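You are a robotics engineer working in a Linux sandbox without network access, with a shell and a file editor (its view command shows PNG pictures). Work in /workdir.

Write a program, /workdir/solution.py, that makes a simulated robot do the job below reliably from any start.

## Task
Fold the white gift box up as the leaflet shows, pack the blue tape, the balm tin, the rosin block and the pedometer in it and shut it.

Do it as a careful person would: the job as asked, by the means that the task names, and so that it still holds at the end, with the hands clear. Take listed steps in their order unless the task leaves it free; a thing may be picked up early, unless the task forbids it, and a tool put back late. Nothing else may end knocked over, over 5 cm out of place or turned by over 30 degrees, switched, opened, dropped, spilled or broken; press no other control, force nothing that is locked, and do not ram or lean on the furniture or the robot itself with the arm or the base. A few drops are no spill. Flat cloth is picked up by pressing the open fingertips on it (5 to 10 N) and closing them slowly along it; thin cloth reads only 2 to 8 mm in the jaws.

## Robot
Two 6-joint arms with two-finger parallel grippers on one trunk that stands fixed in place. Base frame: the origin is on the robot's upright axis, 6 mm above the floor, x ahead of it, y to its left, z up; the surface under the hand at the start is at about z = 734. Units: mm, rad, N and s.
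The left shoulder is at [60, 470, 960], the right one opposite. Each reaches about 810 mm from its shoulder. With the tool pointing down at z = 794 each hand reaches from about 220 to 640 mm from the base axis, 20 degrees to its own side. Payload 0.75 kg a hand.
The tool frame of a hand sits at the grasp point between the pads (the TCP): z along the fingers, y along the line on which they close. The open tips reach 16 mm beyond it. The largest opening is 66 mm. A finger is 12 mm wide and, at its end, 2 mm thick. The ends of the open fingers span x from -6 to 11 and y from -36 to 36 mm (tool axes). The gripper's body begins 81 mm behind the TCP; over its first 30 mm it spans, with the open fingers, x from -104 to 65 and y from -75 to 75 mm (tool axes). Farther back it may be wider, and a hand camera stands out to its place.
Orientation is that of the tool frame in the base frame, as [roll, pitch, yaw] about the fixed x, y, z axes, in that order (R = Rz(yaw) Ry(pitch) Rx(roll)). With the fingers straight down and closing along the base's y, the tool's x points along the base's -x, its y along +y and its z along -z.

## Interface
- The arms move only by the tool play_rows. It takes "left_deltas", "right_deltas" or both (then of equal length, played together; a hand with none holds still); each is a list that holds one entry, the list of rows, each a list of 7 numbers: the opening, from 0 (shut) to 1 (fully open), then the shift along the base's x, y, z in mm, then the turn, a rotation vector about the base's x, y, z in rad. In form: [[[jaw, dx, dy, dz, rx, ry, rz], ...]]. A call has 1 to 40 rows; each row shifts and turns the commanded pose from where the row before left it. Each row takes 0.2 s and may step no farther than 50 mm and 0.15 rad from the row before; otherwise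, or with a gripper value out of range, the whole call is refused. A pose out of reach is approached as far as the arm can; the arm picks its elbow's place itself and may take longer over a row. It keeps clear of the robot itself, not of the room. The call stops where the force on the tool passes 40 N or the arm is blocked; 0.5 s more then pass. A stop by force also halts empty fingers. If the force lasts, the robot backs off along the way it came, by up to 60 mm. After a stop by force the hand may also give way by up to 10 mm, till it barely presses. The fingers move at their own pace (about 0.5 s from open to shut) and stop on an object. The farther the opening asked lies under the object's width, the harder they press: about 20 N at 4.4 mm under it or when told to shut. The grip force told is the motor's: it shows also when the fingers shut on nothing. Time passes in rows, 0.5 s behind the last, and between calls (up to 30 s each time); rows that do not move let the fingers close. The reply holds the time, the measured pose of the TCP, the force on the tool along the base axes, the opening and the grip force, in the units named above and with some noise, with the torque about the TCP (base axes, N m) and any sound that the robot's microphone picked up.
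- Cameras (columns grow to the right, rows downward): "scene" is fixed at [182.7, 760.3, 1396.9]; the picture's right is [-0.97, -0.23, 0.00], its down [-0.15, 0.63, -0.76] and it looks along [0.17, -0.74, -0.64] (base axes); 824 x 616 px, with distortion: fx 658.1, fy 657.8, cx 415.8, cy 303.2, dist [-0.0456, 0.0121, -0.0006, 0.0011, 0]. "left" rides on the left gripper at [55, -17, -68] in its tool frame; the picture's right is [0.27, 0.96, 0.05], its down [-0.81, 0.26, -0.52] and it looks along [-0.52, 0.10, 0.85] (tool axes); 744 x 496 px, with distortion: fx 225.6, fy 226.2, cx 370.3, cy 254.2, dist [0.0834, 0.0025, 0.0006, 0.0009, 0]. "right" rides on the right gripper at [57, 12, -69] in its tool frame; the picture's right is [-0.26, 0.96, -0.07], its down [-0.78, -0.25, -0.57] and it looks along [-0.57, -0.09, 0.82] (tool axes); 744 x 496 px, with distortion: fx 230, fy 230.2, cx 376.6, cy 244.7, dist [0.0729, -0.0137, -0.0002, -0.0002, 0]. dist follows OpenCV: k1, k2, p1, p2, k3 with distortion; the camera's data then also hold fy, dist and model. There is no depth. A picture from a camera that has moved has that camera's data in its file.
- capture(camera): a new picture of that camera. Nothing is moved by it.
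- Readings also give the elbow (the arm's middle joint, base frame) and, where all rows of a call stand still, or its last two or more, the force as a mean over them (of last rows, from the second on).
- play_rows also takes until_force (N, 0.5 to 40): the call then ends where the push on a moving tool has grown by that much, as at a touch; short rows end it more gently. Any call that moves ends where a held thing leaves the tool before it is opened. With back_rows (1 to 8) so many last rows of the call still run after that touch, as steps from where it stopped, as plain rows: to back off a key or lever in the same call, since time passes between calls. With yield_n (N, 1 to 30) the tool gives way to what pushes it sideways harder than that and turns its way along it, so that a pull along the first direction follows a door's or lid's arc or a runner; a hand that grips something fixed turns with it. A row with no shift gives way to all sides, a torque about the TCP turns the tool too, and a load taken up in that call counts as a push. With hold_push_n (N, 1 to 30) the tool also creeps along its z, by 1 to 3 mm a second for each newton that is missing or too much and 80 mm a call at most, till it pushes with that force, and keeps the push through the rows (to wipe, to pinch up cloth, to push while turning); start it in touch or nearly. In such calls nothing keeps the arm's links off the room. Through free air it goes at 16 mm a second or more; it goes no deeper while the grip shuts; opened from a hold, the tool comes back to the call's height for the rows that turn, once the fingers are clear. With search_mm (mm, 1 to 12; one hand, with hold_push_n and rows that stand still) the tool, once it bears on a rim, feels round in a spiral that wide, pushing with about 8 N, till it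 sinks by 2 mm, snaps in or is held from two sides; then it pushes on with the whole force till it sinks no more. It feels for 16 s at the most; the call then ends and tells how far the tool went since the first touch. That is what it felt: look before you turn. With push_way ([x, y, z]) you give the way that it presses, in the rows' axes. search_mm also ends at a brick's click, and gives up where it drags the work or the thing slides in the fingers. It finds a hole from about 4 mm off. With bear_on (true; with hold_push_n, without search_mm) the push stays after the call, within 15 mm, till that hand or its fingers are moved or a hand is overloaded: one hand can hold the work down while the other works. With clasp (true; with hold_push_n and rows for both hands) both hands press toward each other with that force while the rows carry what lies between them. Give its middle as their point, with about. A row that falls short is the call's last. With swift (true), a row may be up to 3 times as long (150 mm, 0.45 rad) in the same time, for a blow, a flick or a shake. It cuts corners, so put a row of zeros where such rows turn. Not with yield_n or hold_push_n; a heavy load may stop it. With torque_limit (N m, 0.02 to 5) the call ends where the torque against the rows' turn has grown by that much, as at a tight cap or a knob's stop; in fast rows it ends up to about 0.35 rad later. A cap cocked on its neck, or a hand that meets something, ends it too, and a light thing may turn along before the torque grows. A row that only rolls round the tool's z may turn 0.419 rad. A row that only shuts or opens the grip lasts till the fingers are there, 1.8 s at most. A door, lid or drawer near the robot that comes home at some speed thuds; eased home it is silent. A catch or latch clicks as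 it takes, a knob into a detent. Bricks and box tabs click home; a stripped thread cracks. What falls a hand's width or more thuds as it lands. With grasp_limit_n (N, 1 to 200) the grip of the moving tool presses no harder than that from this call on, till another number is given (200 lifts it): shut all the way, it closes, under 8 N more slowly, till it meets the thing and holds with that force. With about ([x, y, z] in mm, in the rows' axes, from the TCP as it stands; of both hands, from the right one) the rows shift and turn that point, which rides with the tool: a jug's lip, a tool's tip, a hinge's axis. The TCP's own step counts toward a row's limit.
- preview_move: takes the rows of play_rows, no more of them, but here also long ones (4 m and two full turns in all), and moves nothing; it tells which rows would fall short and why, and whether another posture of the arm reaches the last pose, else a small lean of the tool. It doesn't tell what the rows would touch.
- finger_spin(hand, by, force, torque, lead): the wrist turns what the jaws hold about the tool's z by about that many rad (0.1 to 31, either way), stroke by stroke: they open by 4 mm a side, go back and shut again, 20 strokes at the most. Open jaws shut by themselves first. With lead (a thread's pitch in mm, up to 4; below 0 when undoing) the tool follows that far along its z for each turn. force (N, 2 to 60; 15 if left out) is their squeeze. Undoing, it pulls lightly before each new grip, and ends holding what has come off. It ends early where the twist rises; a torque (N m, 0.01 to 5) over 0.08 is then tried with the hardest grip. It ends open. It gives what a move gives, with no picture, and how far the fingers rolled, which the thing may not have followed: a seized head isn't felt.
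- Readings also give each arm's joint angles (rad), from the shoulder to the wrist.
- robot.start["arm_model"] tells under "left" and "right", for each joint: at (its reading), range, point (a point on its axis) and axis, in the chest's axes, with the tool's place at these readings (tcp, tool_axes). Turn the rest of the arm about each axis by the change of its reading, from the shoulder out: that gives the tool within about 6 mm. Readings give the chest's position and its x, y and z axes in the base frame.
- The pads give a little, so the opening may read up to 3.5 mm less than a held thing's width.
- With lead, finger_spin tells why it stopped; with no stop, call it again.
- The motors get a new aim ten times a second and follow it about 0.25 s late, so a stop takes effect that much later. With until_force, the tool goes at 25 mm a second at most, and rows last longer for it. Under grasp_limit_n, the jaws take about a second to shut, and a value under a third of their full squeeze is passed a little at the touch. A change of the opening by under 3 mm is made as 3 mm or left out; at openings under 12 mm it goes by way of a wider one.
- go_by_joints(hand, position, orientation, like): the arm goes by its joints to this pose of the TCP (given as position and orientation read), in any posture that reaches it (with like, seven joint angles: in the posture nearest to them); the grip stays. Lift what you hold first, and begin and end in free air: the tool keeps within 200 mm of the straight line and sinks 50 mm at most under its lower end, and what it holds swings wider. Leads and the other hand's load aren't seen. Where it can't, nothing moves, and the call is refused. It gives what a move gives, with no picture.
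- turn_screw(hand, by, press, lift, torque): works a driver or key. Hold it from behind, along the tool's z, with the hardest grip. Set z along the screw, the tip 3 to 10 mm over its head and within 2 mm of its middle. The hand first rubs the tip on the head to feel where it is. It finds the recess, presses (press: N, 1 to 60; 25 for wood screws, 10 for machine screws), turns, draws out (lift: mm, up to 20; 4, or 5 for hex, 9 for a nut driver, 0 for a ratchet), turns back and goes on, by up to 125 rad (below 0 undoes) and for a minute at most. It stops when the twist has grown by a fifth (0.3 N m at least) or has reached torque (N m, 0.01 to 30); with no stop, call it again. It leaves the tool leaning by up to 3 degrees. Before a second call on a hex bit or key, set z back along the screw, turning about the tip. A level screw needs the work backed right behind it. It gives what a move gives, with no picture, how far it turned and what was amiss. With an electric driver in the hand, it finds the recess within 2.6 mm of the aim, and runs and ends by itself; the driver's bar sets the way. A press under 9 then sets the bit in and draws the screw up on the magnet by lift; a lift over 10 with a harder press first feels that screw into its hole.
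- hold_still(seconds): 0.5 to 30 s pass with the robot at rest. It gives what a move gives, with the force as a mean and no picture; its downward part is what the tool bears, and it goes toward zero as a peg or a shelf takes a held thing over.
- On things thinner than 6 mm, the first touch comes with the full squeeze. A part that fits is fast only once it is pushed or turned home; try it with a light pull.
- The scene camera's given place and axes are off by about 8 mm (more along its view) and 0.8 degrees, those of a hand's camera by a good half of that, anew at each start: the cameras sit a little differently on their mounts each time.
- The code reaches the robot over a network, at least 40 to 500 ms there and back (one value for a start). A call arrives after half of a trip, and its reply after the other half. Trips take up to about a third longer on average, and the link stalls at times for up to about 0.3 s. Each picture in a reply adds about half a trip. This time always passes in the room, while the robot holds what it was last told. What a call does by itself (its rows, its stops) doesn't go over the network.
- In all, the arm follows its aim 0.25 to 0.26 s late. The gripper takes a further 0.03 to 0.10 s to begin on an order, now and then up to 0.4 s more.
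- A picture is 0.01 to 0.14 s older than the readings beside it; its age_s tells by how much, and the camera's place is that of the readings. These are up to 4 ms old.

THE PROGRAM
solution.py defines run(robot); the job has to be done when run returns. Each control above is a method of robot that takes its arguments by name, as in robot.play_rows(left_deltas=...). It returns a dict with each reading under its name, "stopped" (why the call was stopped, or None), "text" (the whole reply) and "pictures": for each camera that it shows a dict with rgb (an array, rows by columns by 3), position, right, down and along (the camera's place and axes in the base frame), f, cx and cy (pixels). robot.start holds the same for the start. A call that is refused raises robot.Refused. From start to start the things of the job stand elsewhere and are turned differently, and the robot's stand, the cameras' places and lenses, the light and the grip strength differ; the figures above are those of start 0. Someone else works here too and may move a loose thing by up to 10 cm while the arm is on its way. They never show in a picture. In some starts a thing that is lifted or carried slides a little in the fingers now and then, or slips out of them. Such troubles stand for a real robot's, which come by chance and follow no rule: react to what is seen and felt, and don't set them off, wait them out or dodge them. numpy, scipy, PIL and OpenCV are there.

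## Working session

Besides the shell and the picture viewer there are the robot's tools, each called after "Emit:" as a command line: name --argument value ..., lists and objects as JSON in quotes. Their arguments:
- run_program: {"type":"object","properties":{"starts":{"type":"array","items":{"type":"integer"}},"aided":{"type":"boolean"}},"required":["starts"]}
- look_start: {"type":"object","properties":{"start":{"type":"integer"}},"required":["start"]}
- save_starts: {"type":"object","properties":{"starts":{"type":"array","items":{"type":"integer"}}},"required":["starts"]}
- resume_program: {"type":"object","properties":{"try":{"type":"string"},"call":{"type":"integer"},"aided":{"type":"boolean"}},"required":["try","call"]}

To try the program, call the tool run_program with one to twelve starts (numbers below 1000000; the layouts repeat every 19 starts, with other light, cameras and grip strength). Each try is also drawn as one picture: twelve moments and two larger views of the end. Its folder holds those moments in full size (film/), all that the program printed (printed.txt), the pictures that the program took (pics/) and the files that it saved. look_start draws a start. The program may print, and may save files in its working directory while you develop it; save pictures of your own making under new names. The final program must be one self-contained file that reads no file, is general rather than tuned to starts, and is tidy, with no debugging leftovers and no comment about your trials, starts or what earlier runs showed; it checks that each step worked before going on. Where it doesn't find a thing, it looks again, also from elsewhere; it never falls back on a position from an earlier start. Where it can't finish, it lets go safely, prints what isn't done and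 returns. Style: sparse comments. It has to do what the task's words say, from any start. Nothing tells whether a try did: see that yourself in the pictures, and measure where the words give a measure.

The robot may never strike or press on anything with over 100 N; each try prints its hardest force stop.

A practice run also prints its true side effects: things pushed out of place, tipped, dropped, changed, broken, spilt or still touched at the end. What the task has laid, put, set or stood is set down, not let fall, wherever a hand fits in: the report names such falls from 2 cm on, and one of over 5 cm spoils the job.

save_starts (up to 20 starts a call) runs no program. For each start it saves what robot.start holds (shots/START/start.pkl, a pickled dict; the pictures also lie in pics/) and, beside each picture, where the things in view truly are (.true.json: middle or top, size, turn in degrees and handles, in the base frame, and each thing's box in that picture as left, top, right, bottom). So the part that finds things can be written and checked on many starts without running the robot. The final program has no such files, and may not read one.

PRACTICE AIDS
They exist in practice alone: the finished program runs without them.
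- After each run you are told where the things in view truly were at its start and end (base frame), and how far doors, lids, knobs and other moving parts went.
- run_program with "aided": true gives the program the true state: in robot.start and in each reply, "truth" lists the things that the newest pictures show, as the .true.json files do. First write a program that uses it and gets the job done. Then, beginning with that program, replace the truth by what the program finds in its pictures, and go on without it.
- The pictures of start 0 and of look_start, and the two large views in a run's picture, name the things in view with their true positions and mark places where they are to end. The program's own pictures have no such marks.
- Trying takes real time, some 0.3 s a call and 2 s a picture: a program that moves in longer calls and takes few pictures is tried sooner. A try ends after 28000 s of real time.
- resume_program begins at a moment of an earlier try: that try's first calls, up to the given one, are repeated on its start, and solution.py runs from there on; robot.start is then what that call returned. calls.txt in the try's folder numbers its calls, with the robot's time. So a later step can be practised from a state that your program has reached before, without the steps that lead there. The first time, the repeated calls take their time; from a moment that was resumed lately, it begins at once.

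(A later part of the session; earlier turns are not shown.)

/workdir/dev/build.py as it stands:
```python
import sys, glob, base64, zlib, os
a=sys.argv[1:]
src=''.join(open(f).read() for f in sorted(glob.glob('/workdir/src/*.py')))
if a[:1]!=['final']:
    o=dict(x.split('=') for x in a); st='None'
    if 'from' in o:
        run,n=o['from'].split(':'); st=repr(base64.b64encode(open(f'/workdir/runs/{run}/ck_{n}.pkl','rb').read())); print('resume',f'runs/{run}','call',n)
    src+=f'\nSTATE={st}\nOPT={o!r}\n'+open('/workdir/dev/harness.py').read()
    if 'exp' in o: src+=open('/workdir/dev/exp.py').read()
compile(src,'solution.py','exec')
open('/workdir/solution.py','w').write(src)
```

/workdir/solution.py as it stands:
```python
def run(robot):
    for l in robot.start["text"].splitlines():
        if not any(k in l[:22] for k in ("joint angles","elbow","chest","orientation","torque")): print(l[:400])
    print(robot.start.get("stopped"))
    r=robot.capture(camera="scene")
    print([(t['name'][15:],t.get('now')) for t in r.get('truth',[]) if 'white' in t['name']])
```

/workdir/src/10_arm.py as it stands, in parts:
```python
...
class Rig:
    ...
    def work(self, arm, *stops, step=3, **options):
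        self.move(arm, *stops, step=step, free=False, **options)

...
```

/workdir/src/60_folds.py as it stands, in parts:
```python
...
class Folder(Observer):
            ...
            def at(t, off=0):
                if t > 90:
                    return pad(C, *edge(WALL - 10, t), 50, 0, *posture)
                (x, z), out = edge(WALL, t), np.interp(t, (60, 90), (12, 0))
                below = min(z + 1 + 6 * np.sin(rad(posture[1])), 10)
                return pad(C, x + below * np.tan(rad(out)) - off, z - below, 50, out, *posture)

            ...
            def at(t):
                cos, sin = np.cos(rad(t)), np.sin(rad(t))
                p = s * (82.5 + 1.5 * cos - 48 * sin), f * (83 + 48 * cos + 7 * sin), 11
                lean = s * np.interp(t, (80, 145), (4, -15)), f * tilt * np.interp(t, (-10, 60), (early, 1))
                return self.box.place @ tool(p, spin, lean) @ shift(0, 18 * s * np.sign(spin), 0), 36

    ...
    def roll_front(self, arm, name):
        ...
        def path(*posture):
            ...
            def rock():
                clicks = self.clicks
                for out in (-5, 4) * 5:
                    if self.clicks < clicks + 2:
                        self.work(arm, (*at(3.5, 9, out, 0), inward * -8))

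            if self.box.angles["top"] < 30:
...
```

```bash
cd /workdir && cut -c1-170 runs/074_start49/log.txt | sed 's/  */ /g; s/Ls=.*Rf=[0-9?]* //' | grep -v glance
```

```text
#431 ######## fold_front
#436 see (347,84,7) Lb=-15 Rb=-11 F=52 T=54 I=63 | err [1.3 0.1] 0.3 Lf-5 Rf+13 T+6 q 678 212 716
#436 ===== roll_front cost 0.21 | r j4 0.18 room 75 [-90,12] | l j4 0.41 room 73 [(0,60),0,(20,-50)] | apart 22
#439 l(-1,56,14.1)e(-3,1,1)w0F(0,1,-1)6
#440 l(1,56,13.4)e(-0,2,0)w0F(0,-2,-2)13
#441 l(3,55,13.3)e(1,0,0)w0F(-0,-2,-1)12
#442 l(3,54,3.4)e(2,-0,0)w0F(-1,-0,-19)21
#443 l(3,54,3.4)e(1,0,0)w0F(-1,-0,-19)21
#445 l(3,54,3.4)e(1,0,0)w0F(-1,0,-19)22 r(-1,-96,48.6)e(1,0,-0)w66F(0,1,0)14
#447 TRUE ('347,84,8', 'F=52 T=54 I=63')
#448 l(3,55,3.4)e(1,1,0)w0F(-0,-0,-19)25 r(1,-74,9.1)e(1,2,2)w30F(0,0,-2)28
#450 TRUE ('346,85,8', 'F=89 T=68 I=85')
#451 l(2,56,4.7)e(0,2,1)w0F(-2,-7,-24)4 r(5,-80,9.4)e(5,-4,2)w9F(-1,5,-3)4
#451 [ stopped in row 1 (left hand): the force on the tool passed its limit at 40 N (the readings are from after the stop); the commanded pose is now the mea ]
#452 l(2,57,4.6)e(1,1,-0)w0F(-0,-0,-0)4 r(-14,-133,88.0)e(-0,-3,-5)w66F(-2,-1,4)16
#454 TRUE ('346,85,8', 'F=52 T=46 I=65')
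#454 >> !#454 a move was cut short (stopped in row 1 (left hand): the force on the tool p!
#454 trial > fold > stroke > <lambda> > _ > perform > grip > p > play > send
#455 l(3,57,4.1)e(1,-0,-0)w0F(0,5,3)11 r(-14,-133,88.2)e(-0,-3,-5)w66F(-2,-0,3)17
#456 l(4,58,69.9)e(1,1,-4)w0F(-1,3,5)9 r(-14,-133,88.2)e(-0,-3,-5)w66F(-2,-0,3)17
#458 r(-16,-136,80.3)e(-2,-3,-8)w66F(-2,-3,7)5
#459 r(-17,-140,77.7)e(-2,-3,-8)w66F(-3,-3,7)6
#464 see (345,85,8) Lb=-15 Rb=-11 F=52 T=46 I=65 | err [1.5 0.2] 0.1 Rf+13 T+9 I-7 q 683 213 711
#464 ===== roll_front cost 0.21 | r j4 0.19 room 75 [-90,12] | l j4 0.40 room 73 [(0,60),0,(20,-50)] | apart 22
#467 l(1,56,12.0)e(-1,2,-1)w0F(0,-2,-0)5
#468 l(1,55,11.8)e(-1,1,-1)w0F(0,0,2)10
#469 l(1,55,12.3)e(-0,1,-1)w0F(-1,-1,1)10
#470 l(1,55,3.5)e(-0,1,0)w0F(0,1,-19)25
#471 l(1,55,3.5)e(-1,1,0)w0F(0,1,-19)24
#473 l(-0,55,3.5)e(-1,1,0)w0F(0,1,-19)24 r(-1,-97,50.5)e(1,-1,2)w66F(2,4,-3)14
#475 TRUE ('346,85,8', 'F=52 T=46 I=65')
#476 l(-0,55,3.5)e(-1,1,0)w0F(0,1,-19)25 r(-1,-97,50.2)e(1,-1,1)w66F(1,3,-3)13
#478 TRUE ('346,85,8', 'F=52 T=46 I=65')
#479 l(-0,55,3.5)e(-1,1,0)w0F(0,1,-19)24 r(-2,-96,49.8)e(-0,-0,1)w66F(0,0,-1)13
#481 TRUE ('346,85,8', 'F=52 T=46 I=65')
#482 l(-0,56,3.4)e(-1,2,0)w0F(0,-0,-20)22 r(1,-74,9.3)e(1,2,2)w30F(-1,2,-3)28
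#484 TRUE ('346,86,9', 'F=89 T=69 I=86')
#485 l(0,58,3.2)e(-0,4,-0)w0F(-1,-3,-22)26 r(4,-81,8.6)e(4,-5,1)w9F(-3,7,-3)20
#487 TRUE ('347,89,9', 'F=90 T=70 I=110')
#488 l(-4,55,3.5)e(-4,0,0)w0F(1,3,-18)19 r(-4,-86,10.5)e(-4,-3,2)w9F(2,-6,-3)28
#490 TRUE ('342,84,8', 'F=90 T=70 I=110')
#491 l(-5,54,3.3)e(-5,-0,0)w0F(2,5,-17)19 r(-6,-86,8.5)e(-6,-3,-1)w8F(2,-5,-3)36
#493 TRUE ('341,83,7', 'F=90 T=68 I=112')
#494 l(-5,54,3.3)e(-5,0,0)w0F(2,4,-17)20 r(-6,-87,8.9)e(-6,-3,-0)w9F(5,-5,-3)16
#496 TRUE ('340,83,7', 'F=90 T=74 I=106')
#497 l(-5,54,3.2)e(-5,0,-0)w0F(2,4,-17)21 r(-6,-86,8.1)e(-6,-3,-1)w8F(3,-3,-3)31
#499 TRUE ('340,83,7', 'F=90 T=72 I=108')
#500 l(-5,54,3.4)e(-5,0,0)w0F(2,4,-17)18 r(-6,-87,9.1)e(-6,-3,0)w9F(5,-6,-3)15
#502 TRUE ('340,83,7', 'F=90 T=75 I=106')
#503 l(-5,54,3.3)e(-5,-0,0)w0F(2,4,-17)19 r(-6,-86,8.1)e(-6,-3,-1)w8F(3,-4,-3)35
#505 TRUE ('340,82,7', 'F=90 T=74 I=106')
#506 l(-5,54,3.3)e(-6,-0,0)w0F(2,4,-17)20 r(-7,-87,8.8)e(-7,-4,-0)w9F(5,-5,-3)19
#508 TRUE ('340,82,7', 'F=90 T=77 I=104')
#509 l(-5,54,3.2)e(-6,-0,-0)w0F(2,4,-17)19 r(-7,-86,7.7)e(-7,-3,-1)w8F(4,-4,-3)32
#511 TRUE ('340,82,7', 'F=90 T=75 I=105')
#512 l(-5,54,3.4)e(-6,-0,0)w0F(2,4,-17)20 r(-7,-87,9.1)e(-7,-4,0)w9F(5,-6,-3)16
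#514 TRUE ('340,82,7', 'F=90 T=78 I=103')
#515 l(-5,54,3.2)e(-6,-0,-0)w0F(2,4,-17)20 r(-7,-86,7.8)e(-7,-3,-1)w8F(4,-5,-3)33
#517 TRUE ('340,82,7', 'F=90 T=76 I=104')
#518 l(-4,56,3.1)e(-5,2,-0)w0F(1,1,-19)24 r(-3,-85,7.6)e(-3,-2,-1)w8F(3,1,-1)27
#520 TRUE ('342,84,8', 'F=90 T=78 I=102')
#521 l(-4,56,3.1)e(-5,2,-0)w0F(1,1,-19)24 r(0,-82,10.6)e(0,2,1)w30F(1,2,-2)9
#523 TRUE ('342,84,8', 'F=90 T=78 I=101')
#524 l(-4,56,3.2)e(-5,2,-0)w0F(1,0,-19)23 r(-1,-82,75.7)e(-1,1,-1)w30F(0,-1,1)8
#526 TRUE ('342,84,8', 'F=90 T=78 I=101')
#528 l(-0,53,64.1)e(-1,-2,1)w0F(1,1,-1)8
#533 see (340,87,8) Lb=-15 Rb=-11 F=90 T=78 I=101 | err [ 1.5 -0.6] 0.1 Lf-5 Rf+12 T+4 I-4 q 685 186 724
#535 >> DONE
```

```bash
cd /workdir && dev/p <<'E'
sub('src/60_folds.py','''                for out in (-5, 4) * 5:
                    if self.clicks < clicks + 2:
                        self.work(arm, (*at(3.5, 9, out, 0), inward * -8))
''','''                for out in (-5, 4, -5, 3, -6, 3, -6, 2, -7, 2, -8, 2, -8):
                    if self.clicks < clicks + 2:
                        self.work(arm, (*at(3.5, (inv(C) @ arm.at)[2, 3], out, 0), inward * -8 - Z * 4))
''')
E
ls runs/074_start49; python3 dev/build.py to=fold_front from=072_start49:431 exp=e5
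```

```text
calls.txt
ck_431.pkl
ck_460.pkl
ck_529.pkl
data.pkl
film
film.png
log.txt
pics
printed.txt
solution.py
resume runs/072_start49 call 431
```

Emit:
resume_program --try "runs/072_start49" --call 431 --aided true

```text
start 49: the program ran to its end; ended at 1309 s after 54 calls; force stops 0; side effects: none; picture: runs/075_start49/film.png
truly, at the start (base frame, mm): white gift box middle [322.0, 103.0, 751.0], turned -19.0 degrees; blue tape middle [344.0, -268.0, 763.0], turned 24.0 degrees; white gift box inside top [322.0, 105.0, 752.0], turned -19.0 degrees; balm tin middle [399.0, -328.0, 763.0], turned 137.0 degrees; rosin block middle [465.0, -250.0, 763.0], turned 156.0 degrees; pedometer middle [404.0, -202.0, 762.0], turned 104.0 degrees; gift goods tray middle [405.0, -258.0, 754.0], turned -32.0 degrees; white gift box right front ear middle [384.0, -38.0, 751.0], turned to -0.0 degrees (shut 90.0, open 0.0); white gift box front wall middle [285.0, -1.0, 751.0], turned to -0.0 degrees (shut 90.0, open 0.0); white gift box right side middle [421.0, 68.0, 751.0], turned to 0.0 degrees (shut 90.0, open 0.0); white gift box wall top middle [276.0, -27.0, 751.0], turned to -0.0 degrees (shut 90.0, open 0.0); white gift box inner wall middle [267.0, -52.0, 751.0], turned to 0.0 degrees (shut 90.0, open 0.0); white gift box left front ear middle [185.0, 32.0, 751.0], turned to -0.0 degrees (shut 90.0, open 0.0); white gift box left side middle [222.0, 138.0, 751.0], turned to 0.0 degrees (shut 90.0, open 0.0); white gift box right back ear middle [458.0, 172.0, 751.0], turned to 0.0 degrees (shut 90.0, open 0.0); white gift box back wall middle [358.0, 208.0, 751.0], turned to -0.0 degrees (shut 90.0, open 0.0)
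truly, at the end (base frame, mm): white gift box middle [341.0, 86.0, 751.0], turned 8.0 degrees; blue tape middle [344.0, -268.0, 763.0], turned 24.0 degrees; white gift box inside top [341.0, 87.0, 752.0], turned 8.0 degrees; balm tin middle [399.0, -328.0, 763.0], turned 137.0 degrees; rosin block middle [465.0, -250.0, 763.0], turned 156.0 degrees; pedometer middle [404.0, -202.0, 762.0], turned 104.0 degrees; white gift box lid middle [313.0, 300.0, 751.0], turned to 0.0 degrees (shut 90.0, open 0.0); white gift box right back ear middle [413.0, 206.0, 775.0], turned to -10.8 degrees (shut 90.0, open 0.0); white gift box right lid wing middle [407.0, 316.0, 751.0], turned to 1.2 degrees (shut 90.0, open 0.0); gift goods tray middle [405.0, -258.0, 754.0], turned -32.0 degrees; white gift box left back ear middle [239.0, 182.0, 775.0], turned to -14.6 degrees (shut 90.0, open 0.0); white gift box lid flap middle [299.0, 400.0, 751.0], turned to 0.0 degrees (shut 90.0, open 0.0); white gift box back wall middle [326.0, 195.0, 751.0], turned to -0.0 degrees (shut 90.0, open 0.0); white gift box left lid wing middle [217.0, 291.0, 751.0], turned to 1.2 degrees (shut 90.0, open 0.0); white gift box right side middle [422.0, 97.0, 775.0], turned to 88.8 degrees (shut 90.0, open 0.0); white gift box left side middle [260.0, 75.0, 775.0], turned to 88.8 degrees (shut 90.0, open 0.0)
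truly, parts that move: white gift box right front ear turns from 90 (shut) to 0 (open) degrees: -0 at the start, -0 to 90 on the way, 89.6 at the end; white gift box front wall turns from 90 (shut) to 0 (open) degrees: -0 at the start, -0 to 90.5 on the way, 89.5 at the end; white gift box right side turns from 90 (shut) to 0 (open) degrees: 0 at the start, 0 to 88.8 on the way, 88.8 at the end; white gift box wall top turns from 90 (shut) to 0 (open) degrees: -0 at the start, -0 to 80.1 on the way, 79 at the end; white gift box inner wall turns from 90 (shut) to 0 (open) degrees: 0 at the start, 0 to 111.6 on the way, 100 at the end; white gift box left front ear turns from 90 (shut) to 0 (open) degrees: -0 at the start, -0 to 90 on the way, 89.6 at the end; white gift box left side turns from 90 (shut) to 0 (open) degrees: 0 at the start, 0 to 88.8 on the way, 88.8 at the end; white gift box right back ear turns from 90 (shut) to 0 (open) degrees: 0 at the start, -10.8 to 0 on the way, -10.8 at the end
roll DONE
```

```bash
cd /workdir && cut -c1-170 runs/075_start49/log.txt | sed 's/  */ /g; s/Ls=.*Rf=[0-9?]* //' | grep -v glance | tail -n +10
```

```text
#447 l(2,57,3.4)e(1,3,0)w0F(-0,-2,-21)23 r(-1,-74,8.1)e(-1,2,1)w30F(-0,1,-1)27
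#449 TRUE ('347,86,8', 'F=88 T=68 I=86')
#450 l(2,59,3.2)e(1,5,-0)w0F(-1,-6,-23)26 r(2,-80,8.0)e(2,-4,1)w9F(-2,4,-2)29
#452 TRUE ('348,89,9', 'F=90 T=69 I=111')
#453 l(-2,55,3.5)e(-2,1,0)w0F(0,-1,-20)21 r(-6,-86,7.8)e(-6,-3,-0)w9F(4,-7,-6)35
#455 TRUE ('343,83,7', 'F=90 T=69 I=111')
#456 l(-3,54,3.5)e(-4,0,0)w0F(1,1,-19)20 r(-8,-86,7.6)e(-8,-3,-0)w8F(5,-5,-8)35
#458 TRUE ('342,82,7', 'F=90 T=68 I=112')
#459 l(-3,54,3.4)e(-4,-0,0)w0F(1,2,-18)20 r(-9,-87,7.0)e(-9,-4,-1)w9F(7,-7,-6)16
#461 TRUE ('341,81,6', 'F=90 T=76 I=104')
#462 l(-3,54,3.4)e(-4,-0,0)w0F(1,2,-18)21 r(-9,-87,6.8)e(-9,-4,-0)w8F(6,-4,-9)30
#464 TRUE ('341,81,6', 'F=90 T=75 I=105')
#465 l(-3,54,3.4)e(-4,-0,0)w0F(1,2,-18)21 r(-9,-88,6.2)e(-9,-5,-1)w9F(7,-7,-7)21
#465 [ heard: click, click ]
#467 TRUE ('342,81,7', 'F=90 T=80 I=100')
#468 l(-2,55,3.2)e(-3,1,-0)w0F(1,0,-19)23 r(-6,-86,6.1)e(-6,-3,-3)w8F(3,0,1)22
#470 TRUE ('343,82,7', 'F=90 T=79 I=101')
#471 l(-2,55,3.2)e(-3,1,-0)w0F(0,-0,-19)24 r(-3,-87,7.7)e(-3,-3,-2)w30F(1,0,1)8
#473 TRUE ('343,83,7', 'F=90 T=79 I=100')
#474 l(-2,55,3.3)e(-3,1,0)w0F(0,-0,-20)24 r(-1,-85,75.3)e(-1,-2,-2)w30F(1,-1,1)9
#476 TRUE ('343,83,7', 'F=90 T=79 I=100')
#478 l(3,53,61.9)e(2,-1,-1)w0F(1,1,1)9
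#483 see (341,86,7) Lb=-15 Rb=-11 F=90 T=79 I=100 | err [ 1.5 -0.5] 0.0 Lf-5 Rf-5 T+3 I-3 q 693 193 743
#485 >> DONE
```

```bash
cd /workdir
for s in 46 40; do n=$(grep -n "has slipped\|not in the fingers" runs/072_start$s/log.txt | head -1 | cut -d: -f1); sed -n "$((n-14)),$((n+34))p" runs/072_start$s/log.txt | grep -v "glance\|see \|trial >" | cut -c1-130 | sed 's/  */ /g'; echo; ls runs/072_start$s | grep ck_[67] | tr '\n' ' '; done; cat tmp/s9.py; cat dev/lib.py
```

```text
#628 rosin block 388,-256,-80 389,-257,764,99,0
#628 balm tin 378,-179,0 380,-179,764,179,0
#628 blue tape 461,-289,0 461,-290,764,-8,0
#628 pedometer 443,-152,-63 445,-153,763,-63,0
#628 ===== transfers cost 0.18 | r j1 0.17 room 49 [90,35,180]
#630 rosin block 389,-255,-81 389,-257,764,99,0
#631 r(-87,-268,7.7)e(-2,0,-2)w61F(0,0,3)6
#632 r(-85,-266,9.2)e(1,1,-0)w61F(-0,-0,-0)3
#633 r(-86,-267,9.8)e(-0,1,0)w61F(0,-1,-0)20
#634 r(-86,-267,9.8)e(-0,1,0)w44F(0,-1,-0)8
#635 r(-85,-268,45.3)e(0,0,-0)w44F(0,-0,-0)7
#636 r(-36,-143,71.8)e(-71,-178,-3)w0F(122,-24,-51)9
#636 [ stopped in row 18 (right hand): the held thing left the tool; the commanded pose is now the measured one ]
#638 r(35,35,75.7)e(0,-0,1)w0F(2,1,-1)21
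#638 >> !#638 the rosin block has slipped!
#639 r(36,35,75.8)e(0,0,0)w0F(-0,-0,0)13
#640 r(35,34,77.7)e(-0,-0,-3)w0F(0,-0,2)7
#643 rosin block 399,-112,-18 399,-113,766,160,11
#651 rosin block 395,-112,-18 399,-113,766,160,11
#651 balm tin 377,-180,0 379,-181,764,179,0
#651 blue tape 460,-289,0 461,-290,764,-8,0
#651 pedometer 443,-152,-62 446,-153,763,-62,0
#651 ===== transfers cost 0.41 | r j1 0.11 room 63 [90,-25,0]
#653 rosin block False 399,-113,766,160,11
#653 >> !#653 the rosin block has moved!
#654 r(-49,-158,72.7)e(-0,-0,-0)w66F(-0,1,0)12
#655 r(-49,-158,78.3)e(1,-0,1)w66F(-0,1,-0)9
#658 rosin block 398,-112,-18 399,-113,766,160,11
#665 rosin block 395,-112,-18 399,-113,766,160,11
#665 balm tin 377,-180,-0 379,-181,764,179,0
#665 blue tape 460,-288,-0 461,-290,764,-8,0
#665 pedometer 443,-152,-62 446,-153,763,-62,0
#665 ===== transfers cost 0.41 | r j1 0.11 room 63 [90,-25,0]
#667 rosin block False 399,-113,766,160,11
#667 >> !#667 the rosin block has moved!
#668 r(-50,-157,72.2)e(-1,1,0)w66F(-1,-3,1)4
#669 r(-52,-158,76.5)e(-1,-1,-1)w66F(1,3,-1)9
#672 rosin block 399,-112,-18 399,-113,766,160,11
#679 rosin block 395,-112,-18 399,-113,766,160,11
#679 balm tin 377,-180,-0 379,-181,764,179,0
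#679 blue tape 460,-289,0 461,-290,764,-8,0
#679 pedometer 443,-152,-62 446,-153,763,-62,0
#679 ===== transfers cost 0.40 | r j1 0.11 room 63 [90,-25,0]

ck_614.pkl ck_621.pkl ck_643.pkl ck_658.pkl ck_672.pkl #609 rosin block False 400,78,750,112,0
#611 rosin block 397,77,-68 400,78,750,112,0
#619 balm tin 423,-183,-0 427,-180,751,-120,0
#619 blue tape 448,-280,-0 452,-277,751,-48,0
#619 pedometer 499,-208,-70 502,-205,750,110,0
#619 ===== transfers cost 0.03 | r j1 0.24 room 58 [0,-15,0]
#621 balm tin 423,-183,0 427,-180,751,-120,0
#622 r(-37,-212,9.3)e(-1,-0,-0)w66F(-1,1,0)12
#623 r(-35,-213,9.5)e(1,-1,-0)w47F(-3,3,1)13
#624 r(-35,-212,46.2)e(0,-1,1)w0F(-1,-1,-0)5
#624 [ stopped in row 5 (right hand): the held thing left the tool; the commanded pose is now the measured one ]
#626 r(-35,-213,45.9)e(0,-1,0)w0F(1,-0,-1)7
#627 r(-36,35,75.7)e(-1,0,1)w0F(-0,-1,-0)20
#627 >> !#627 the balm tin has slipped!
#628 r(-35,36,77.3)e(1,1,2)w0F(1,0,-1)22
#629 r(-36,36,81.0)e(-0,-1,-1)w0F(0,1,0)8
#632 balm tin 421,-184,-0 427,-181,751,-118,0
#640 balm tin 423,-183,0 427,-181,751,-118,0
#640 blue tape 448,-280,-0 452,-277,751,-48,0
#640 pedometer 499,-207,-71 502,-205,750,110,0
#640 ===== transfers cost 0.03 | r j1 0.24 room 58 [0,-15,0]
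#642 balm tin 424,-184,-0 427,-181,751,-118,0
#643 r(-31,-209,24.7)e(5,3,15)w66F(8,-2,-19)28
#644 r(-27,-209,24.6)e(9,3,15)w66F(3,2,-16)28
#645 r(-27,-209,24.4)e(9,3,15)w66F(4,-0,-16)28
#646 r(-28,-209,24.2)e(8,3,15)w65F(6,-0,-17)28
#647 r(-35,-217,10.4)e(1,-5,1)w22F(0,4,-2)9
#647 [ stopped in row 4 (right hand): the force on the tool passed its limit at 46 N (the readings are from after the stop); th
#647 >> !#647 a move was cut short (stopped in row 4 (right hand): the force on the tool !
#648 r(-33,-217,11.2)e(2,-0,2)w0F(-1,1,-1)4
#649 r(-27,-217,21.0)e(6,1,10)w0F(1,-0,-9)8
#650 r(-19,-214,84.6)e(8,2,11)w0F(4,0,-11)8
#653 balm tin False 453,-180,765,-64,82
#655 balm tin False 453,-180,765,-64,82
#657 balm tin False 453,-180,765,-64,82
#659 balm tin False 453,-180,765,-64,82
#661 balm tin False 453,-180,765,-64,82
#663 balm tin False 453,-180,765,-64,82
#665 balm tin False 453,-180,765,-64,82
#667 balm tin False 453,-180,765,-64,82
#667 >> FAIL #667 pack:1920>check_packed:1902>find_goods:1319 Failed('the balm tin was not found')

ck_611.pkl ck_632.pkl exec(open('/workdir/dev/lib.py').read().replace("open(f).read() for","open(f).read().replace('        return min(fits,','        print(np.round(sorted(f[0] for f in fits[1:])[:4],2).tolist()); return min(fits,') for"))
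import sys
ims=[]
for a in sys.argv[2:]:
    run,k=a.split(':'); j=load_ck(max(glob.glob(f'/workdir/runs/{run}/ck_*.pkl'),key=lambda s:int(s.split('_')[-1][:-4])))
    f=sorted(glob.glob(f'/workdir/runs/{run}/pics/*_right.png'))[int(k)]
    v=run_view(run,f,j); g=all_goods()[int(sys.argv[1])]; im=picture(v,3)
    for o in g.outlines(v): cv2.polylines(im,[np.int32(o*3+1)],True,(255,255,0))
    g.find(v,j.ground+TRAY_FLOOR); u,w=np.int32(v.pixels(j.tray[None,:3,3])[0]*3); ims.append(cv2.getRectSubPix(im,(600,500),(int(u),int(w))))
sheet(ims,2)
import glob, pickle, numpy as np
exec(''.join(open(f).read() for f in sorted(glob.glob('/workdir/src/*.py'))))
np.set_printoptions(precision=1,suppress=True,linewidth=200)
def start(s): return pickle.load(open(f'/workdir/shots/{s}/start.pkl','rb'))
import json
def truth(s):
    tr={}
    for f in glob.glob(f'/workdir/shots/{s}/pics/*.true.json'):
        for t in json.load(open(f))['things']: tr[t['name']]=t
    tr.setdefault('gift goods tray',dict(centre=[503,-223,tr['white gift box']['centre'][2]+4],yaw=0))
    return tr
def views(run):
    d=pickle.load(open(f'/workdir/runs/{run}/views.pkl','rb')); o=[]
    for v in d['views']:
        w=View.__new__(View); w.__dict__.update(v); w.rgb=cv2.imdecode(v['rgb'],1).astype(np.float32); w.red=w.rgb[...,0]; o.append(w)
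    return d['box'],o
def calibrated(run):
    B,vs=views(run); col={}
    for v in vs:
        a,b=(v.at(v.rgb,apply(B,BLANK[0]+BLANK[2]*o)) for o in (-8,12)); lit=(a[:,0]>1.15*b[:,0])&(b[:,1]>70)
        col.setdefault(v.name,[]).extend(zip(a[lit],b[lit]))
    for v in vs: p=np.array(col[v.name]); v.calibrate(v.camera,*np.median(p/p[...,1:2],0))
    return B,vs
def drawmap(t,extra=()):
    im=np.zeros((*t.SIZE,3),np.uint8); im[t.to_edge>0]=(90,160,90); im[t.to_things<0]=(220,220,220)
    px=lambda P:np.int32((P[:,:2]-t.CORNER)/t.CELL)[:,::-1].copy()
    if t.tray is not None: cv2.polylines(im,[px(apply(t.tray,rim(TRAY,12,0)[0]))],True,(0,255,255))
    for P in extra: cv2.polylines(im,[px(P)],True,(0,0,255))
    return im[::-1,::-1]
OUT=np.insert(np.array(HALF_OUTLINE),2,0,1); OUT=np.vstack([OUT,OUT[::-1]*(-1,1,1)])
import io, zlib, os
def load_ck(f):
    class Up(pickle.Unpickler):
        def persistent_load(s,k): return None if k=='spy' else globals()[k]
    j=Up(io.BytesIO(zlib.decompress(open(f,'rb').read()))).load()[0]; return j
def table_of(s):
    fs=[f for f in glob.glob('/workdir/runs/*/ck_[0-9]*.pkl') if int(f.split('start')[1].split('/')[0])%19==s%19]
    if fs: return load_ck(max(fs)).table
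    if os.path.exists(f'/workdir/runs/060_start{s}'): B,vs=calibrated(f'060_start{s}'); return Table(vs,B)
    tr=truth(s); t=Table.__new__(Table); t.z=tr['white gift box']['centre'][2]-1.5; at=lambda n:level(*tr[n]['centre'][:2],t.z,rad(tr[n]['yaw']))
    t.cells=np.insert(np.moveaxis(np.indices(t.SIZE),0,-1)*t.CELL+t.CORNER,2,t.z,-1); t.tray=at('gift goods tray'); t.to_edge=np.full(t.SIZE,99.)
    foot=outside(apply(inv(at('gift box leaflet')@shift(0,60,0)),t.cells),vec(215,132))<0 if 'gift box leaflet' in tr else outside(apply(inv(at('white gift box')@shift(362,100,0)),t.cells),vec(132,215))<0
    t.to_things=t.depth(~foot); t.leaflet=t.leaning_sheet(t.cells[foot]); return t
import functools
@functools.lru_cache(None)
def sums(run):
    f=f'/workdir/runs/{run}/sums.pkl'
    if not os.path.exists(f): pickle.dump({int(cv2.imread(p).sum()):p for p in glob.glob(f'/workdir/runs/{run}/pics/*.png')},open(f,'wb'))
    return pickle.load(open(f,'rb'))
def mkbox(d): return d and Box(d['place'],d['angles'])
def records(run):
    out=[]
    for r in pickle.load(open(f'/workdir/runs/{run}/data.pkl','rb')):
        r.update(run=run,prior=mkbox(r['prior']),true=mkbox(r['true']),est=mkbox(r['est']),kind=r['kind'].strip()); out.append(r)
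    return out
def rviews(r):
    vs=[]
    for raw,cal in r['views']:
        f=sums(r['run'])[raw['rgb']]; v=View({**raw,'rgb':cv2.imread(f)[...,::-1]}); v.calibrate(*cal); v.file=f; vs.append(v)
    return vs
SHORT={'left side':'Ls','right side':'Rs','left front ear':'Lf','right front ear':'Rf','left back ear':'Lb','right back ear':'Rb','front':'F','top':'T','inner':'I','back':'B','lid':'lid','left wing':'Lw','right wing':'Rw','flap':'flap'}
def show(b): return ' '.join(f'{s}={b.angles[n]:.0f}' for n,s in SHORT.items() if abs(b.angles[n])>1.5)
def wire(im,v,box,col,sc=1):
    for n in PANELS:
        o=np.insert(np.array(PANELS[n][3],float),2,0,1); P=np.vstack([np.linspace(a,b,8) for a,b in zip(o,np.roll(o,-1,0))])
        cv2.polylines(im,[np.int32((v.pixels(apply(box.frame(n),P))+.5)*sc*16-8)],True,col,1,cv2.LINE_AA,4)
def picture(v,sc=1):
    return cv2.resize((255*np.clip(v.colour[...,::-1]/255,0,1)**0.7).astype(np.uint8),None,fx=sc,fy=sc)
def sheet(ims,cols,out='/workdir/tmp/a.png'):
    ims=list(ims)
    while len(ims)%cols: ims.append(ims[0]*0)
    cv2.imwrite(out,np.vstack([np.hstack(ims[i:i+cols]) for i in range(0,len(ims),cols)]))
def run_view(run,f,job=None):
    job=job or load_ck(max(glob.glob(f'/workdir/runs/{run}/ck_*.pkl'),key=lambda s:int(s.split('_')[-1][:-4])))
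    f=f if '/' in f else f'/workdir/runs/{run}/pics/{f}.png'; d=json.load(open(f[:-3]+'json')); arm=getattr(job,f[:-4].split('_')[-1])
    v=View({**d,'rgb':cv2.imread(f)[...,::-1]},arm); v.q=arm.ik(camera_pose(d)@inv(arm.bracket)); return job.survey.calibrated(v)

_refine=Tracker.refine
def _r(t,*a):
    r=_refine(t,*a); t.q=tuple(map(int,r[1:])); return r
Tracker.refine=_r

def map_views(run):
    """views used for the table map, rebuilt from the run's pictures (cached)"""
    f=f'/workdir/runs/{run}/mapviews.pkl'
    if not os.path.exists(f):
        class R: start=start(int(run.split('start')[1])%19)
        R.start={**R.start,'pictures':{c:{**json.load(open(f'/workdir/runs/{run}/pics/000_{c}.json'))} for c in ('left','right','scene')}}
        j=Job(R); ck=load_ck(min(glob.glob(f'/workdir/runs/{run}/ck_*.pkl'),key=lambda s:int(s.split('_')[-1][:-4]))); vs=[]
        for a,b in zip(j.arms,ck.arms): a.bracket=b.bracket; a.shoulder=b.shoulder
        for p in sorted(glob.glob(f'/workdir/runs/{run}/pics/*.png'))[3:26]:
            if len(vs)==17: break
            d=json.load(open(p[:-3]+'json')); arm=getattr(j,p[:-4].split('_')[-1],None)
            if arm: arm.q=arm.ik(camera_pose(d)@inv(arm.bracket))
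            v=View({**d,'rgb':cv2.imread(p)[...,::-1]},arm); v.file=p
            if not j.box:
                j.picture=lambda *a:v
                with suppress(AttributeError): j.find_blank()
                continue
            elif len(vs)<13: j.sight_blank(v)
            if arm: vs.append(v)
        out=[]
        for v in vs:
            pairs=np.array(j.survey.colours[v.arm]); out.append((v.file,(j.survey.camera(v.arm,v.q),*np.median(pairs/pairs[...,1:2],axis=0))))
        pickle.dump((j.box.place,out),open(f,'wb'))
    B,out=pickle.load(open(f,'rb')); vs=[]
    for p,cal in out:
        v=View({**json.load(open(p[:-3]+'json')),'rgb':cv2.imread(p)[...,::-1]}); v.calibrate(*cal); v.file=p; vs.append(v)
    return B,vs
```

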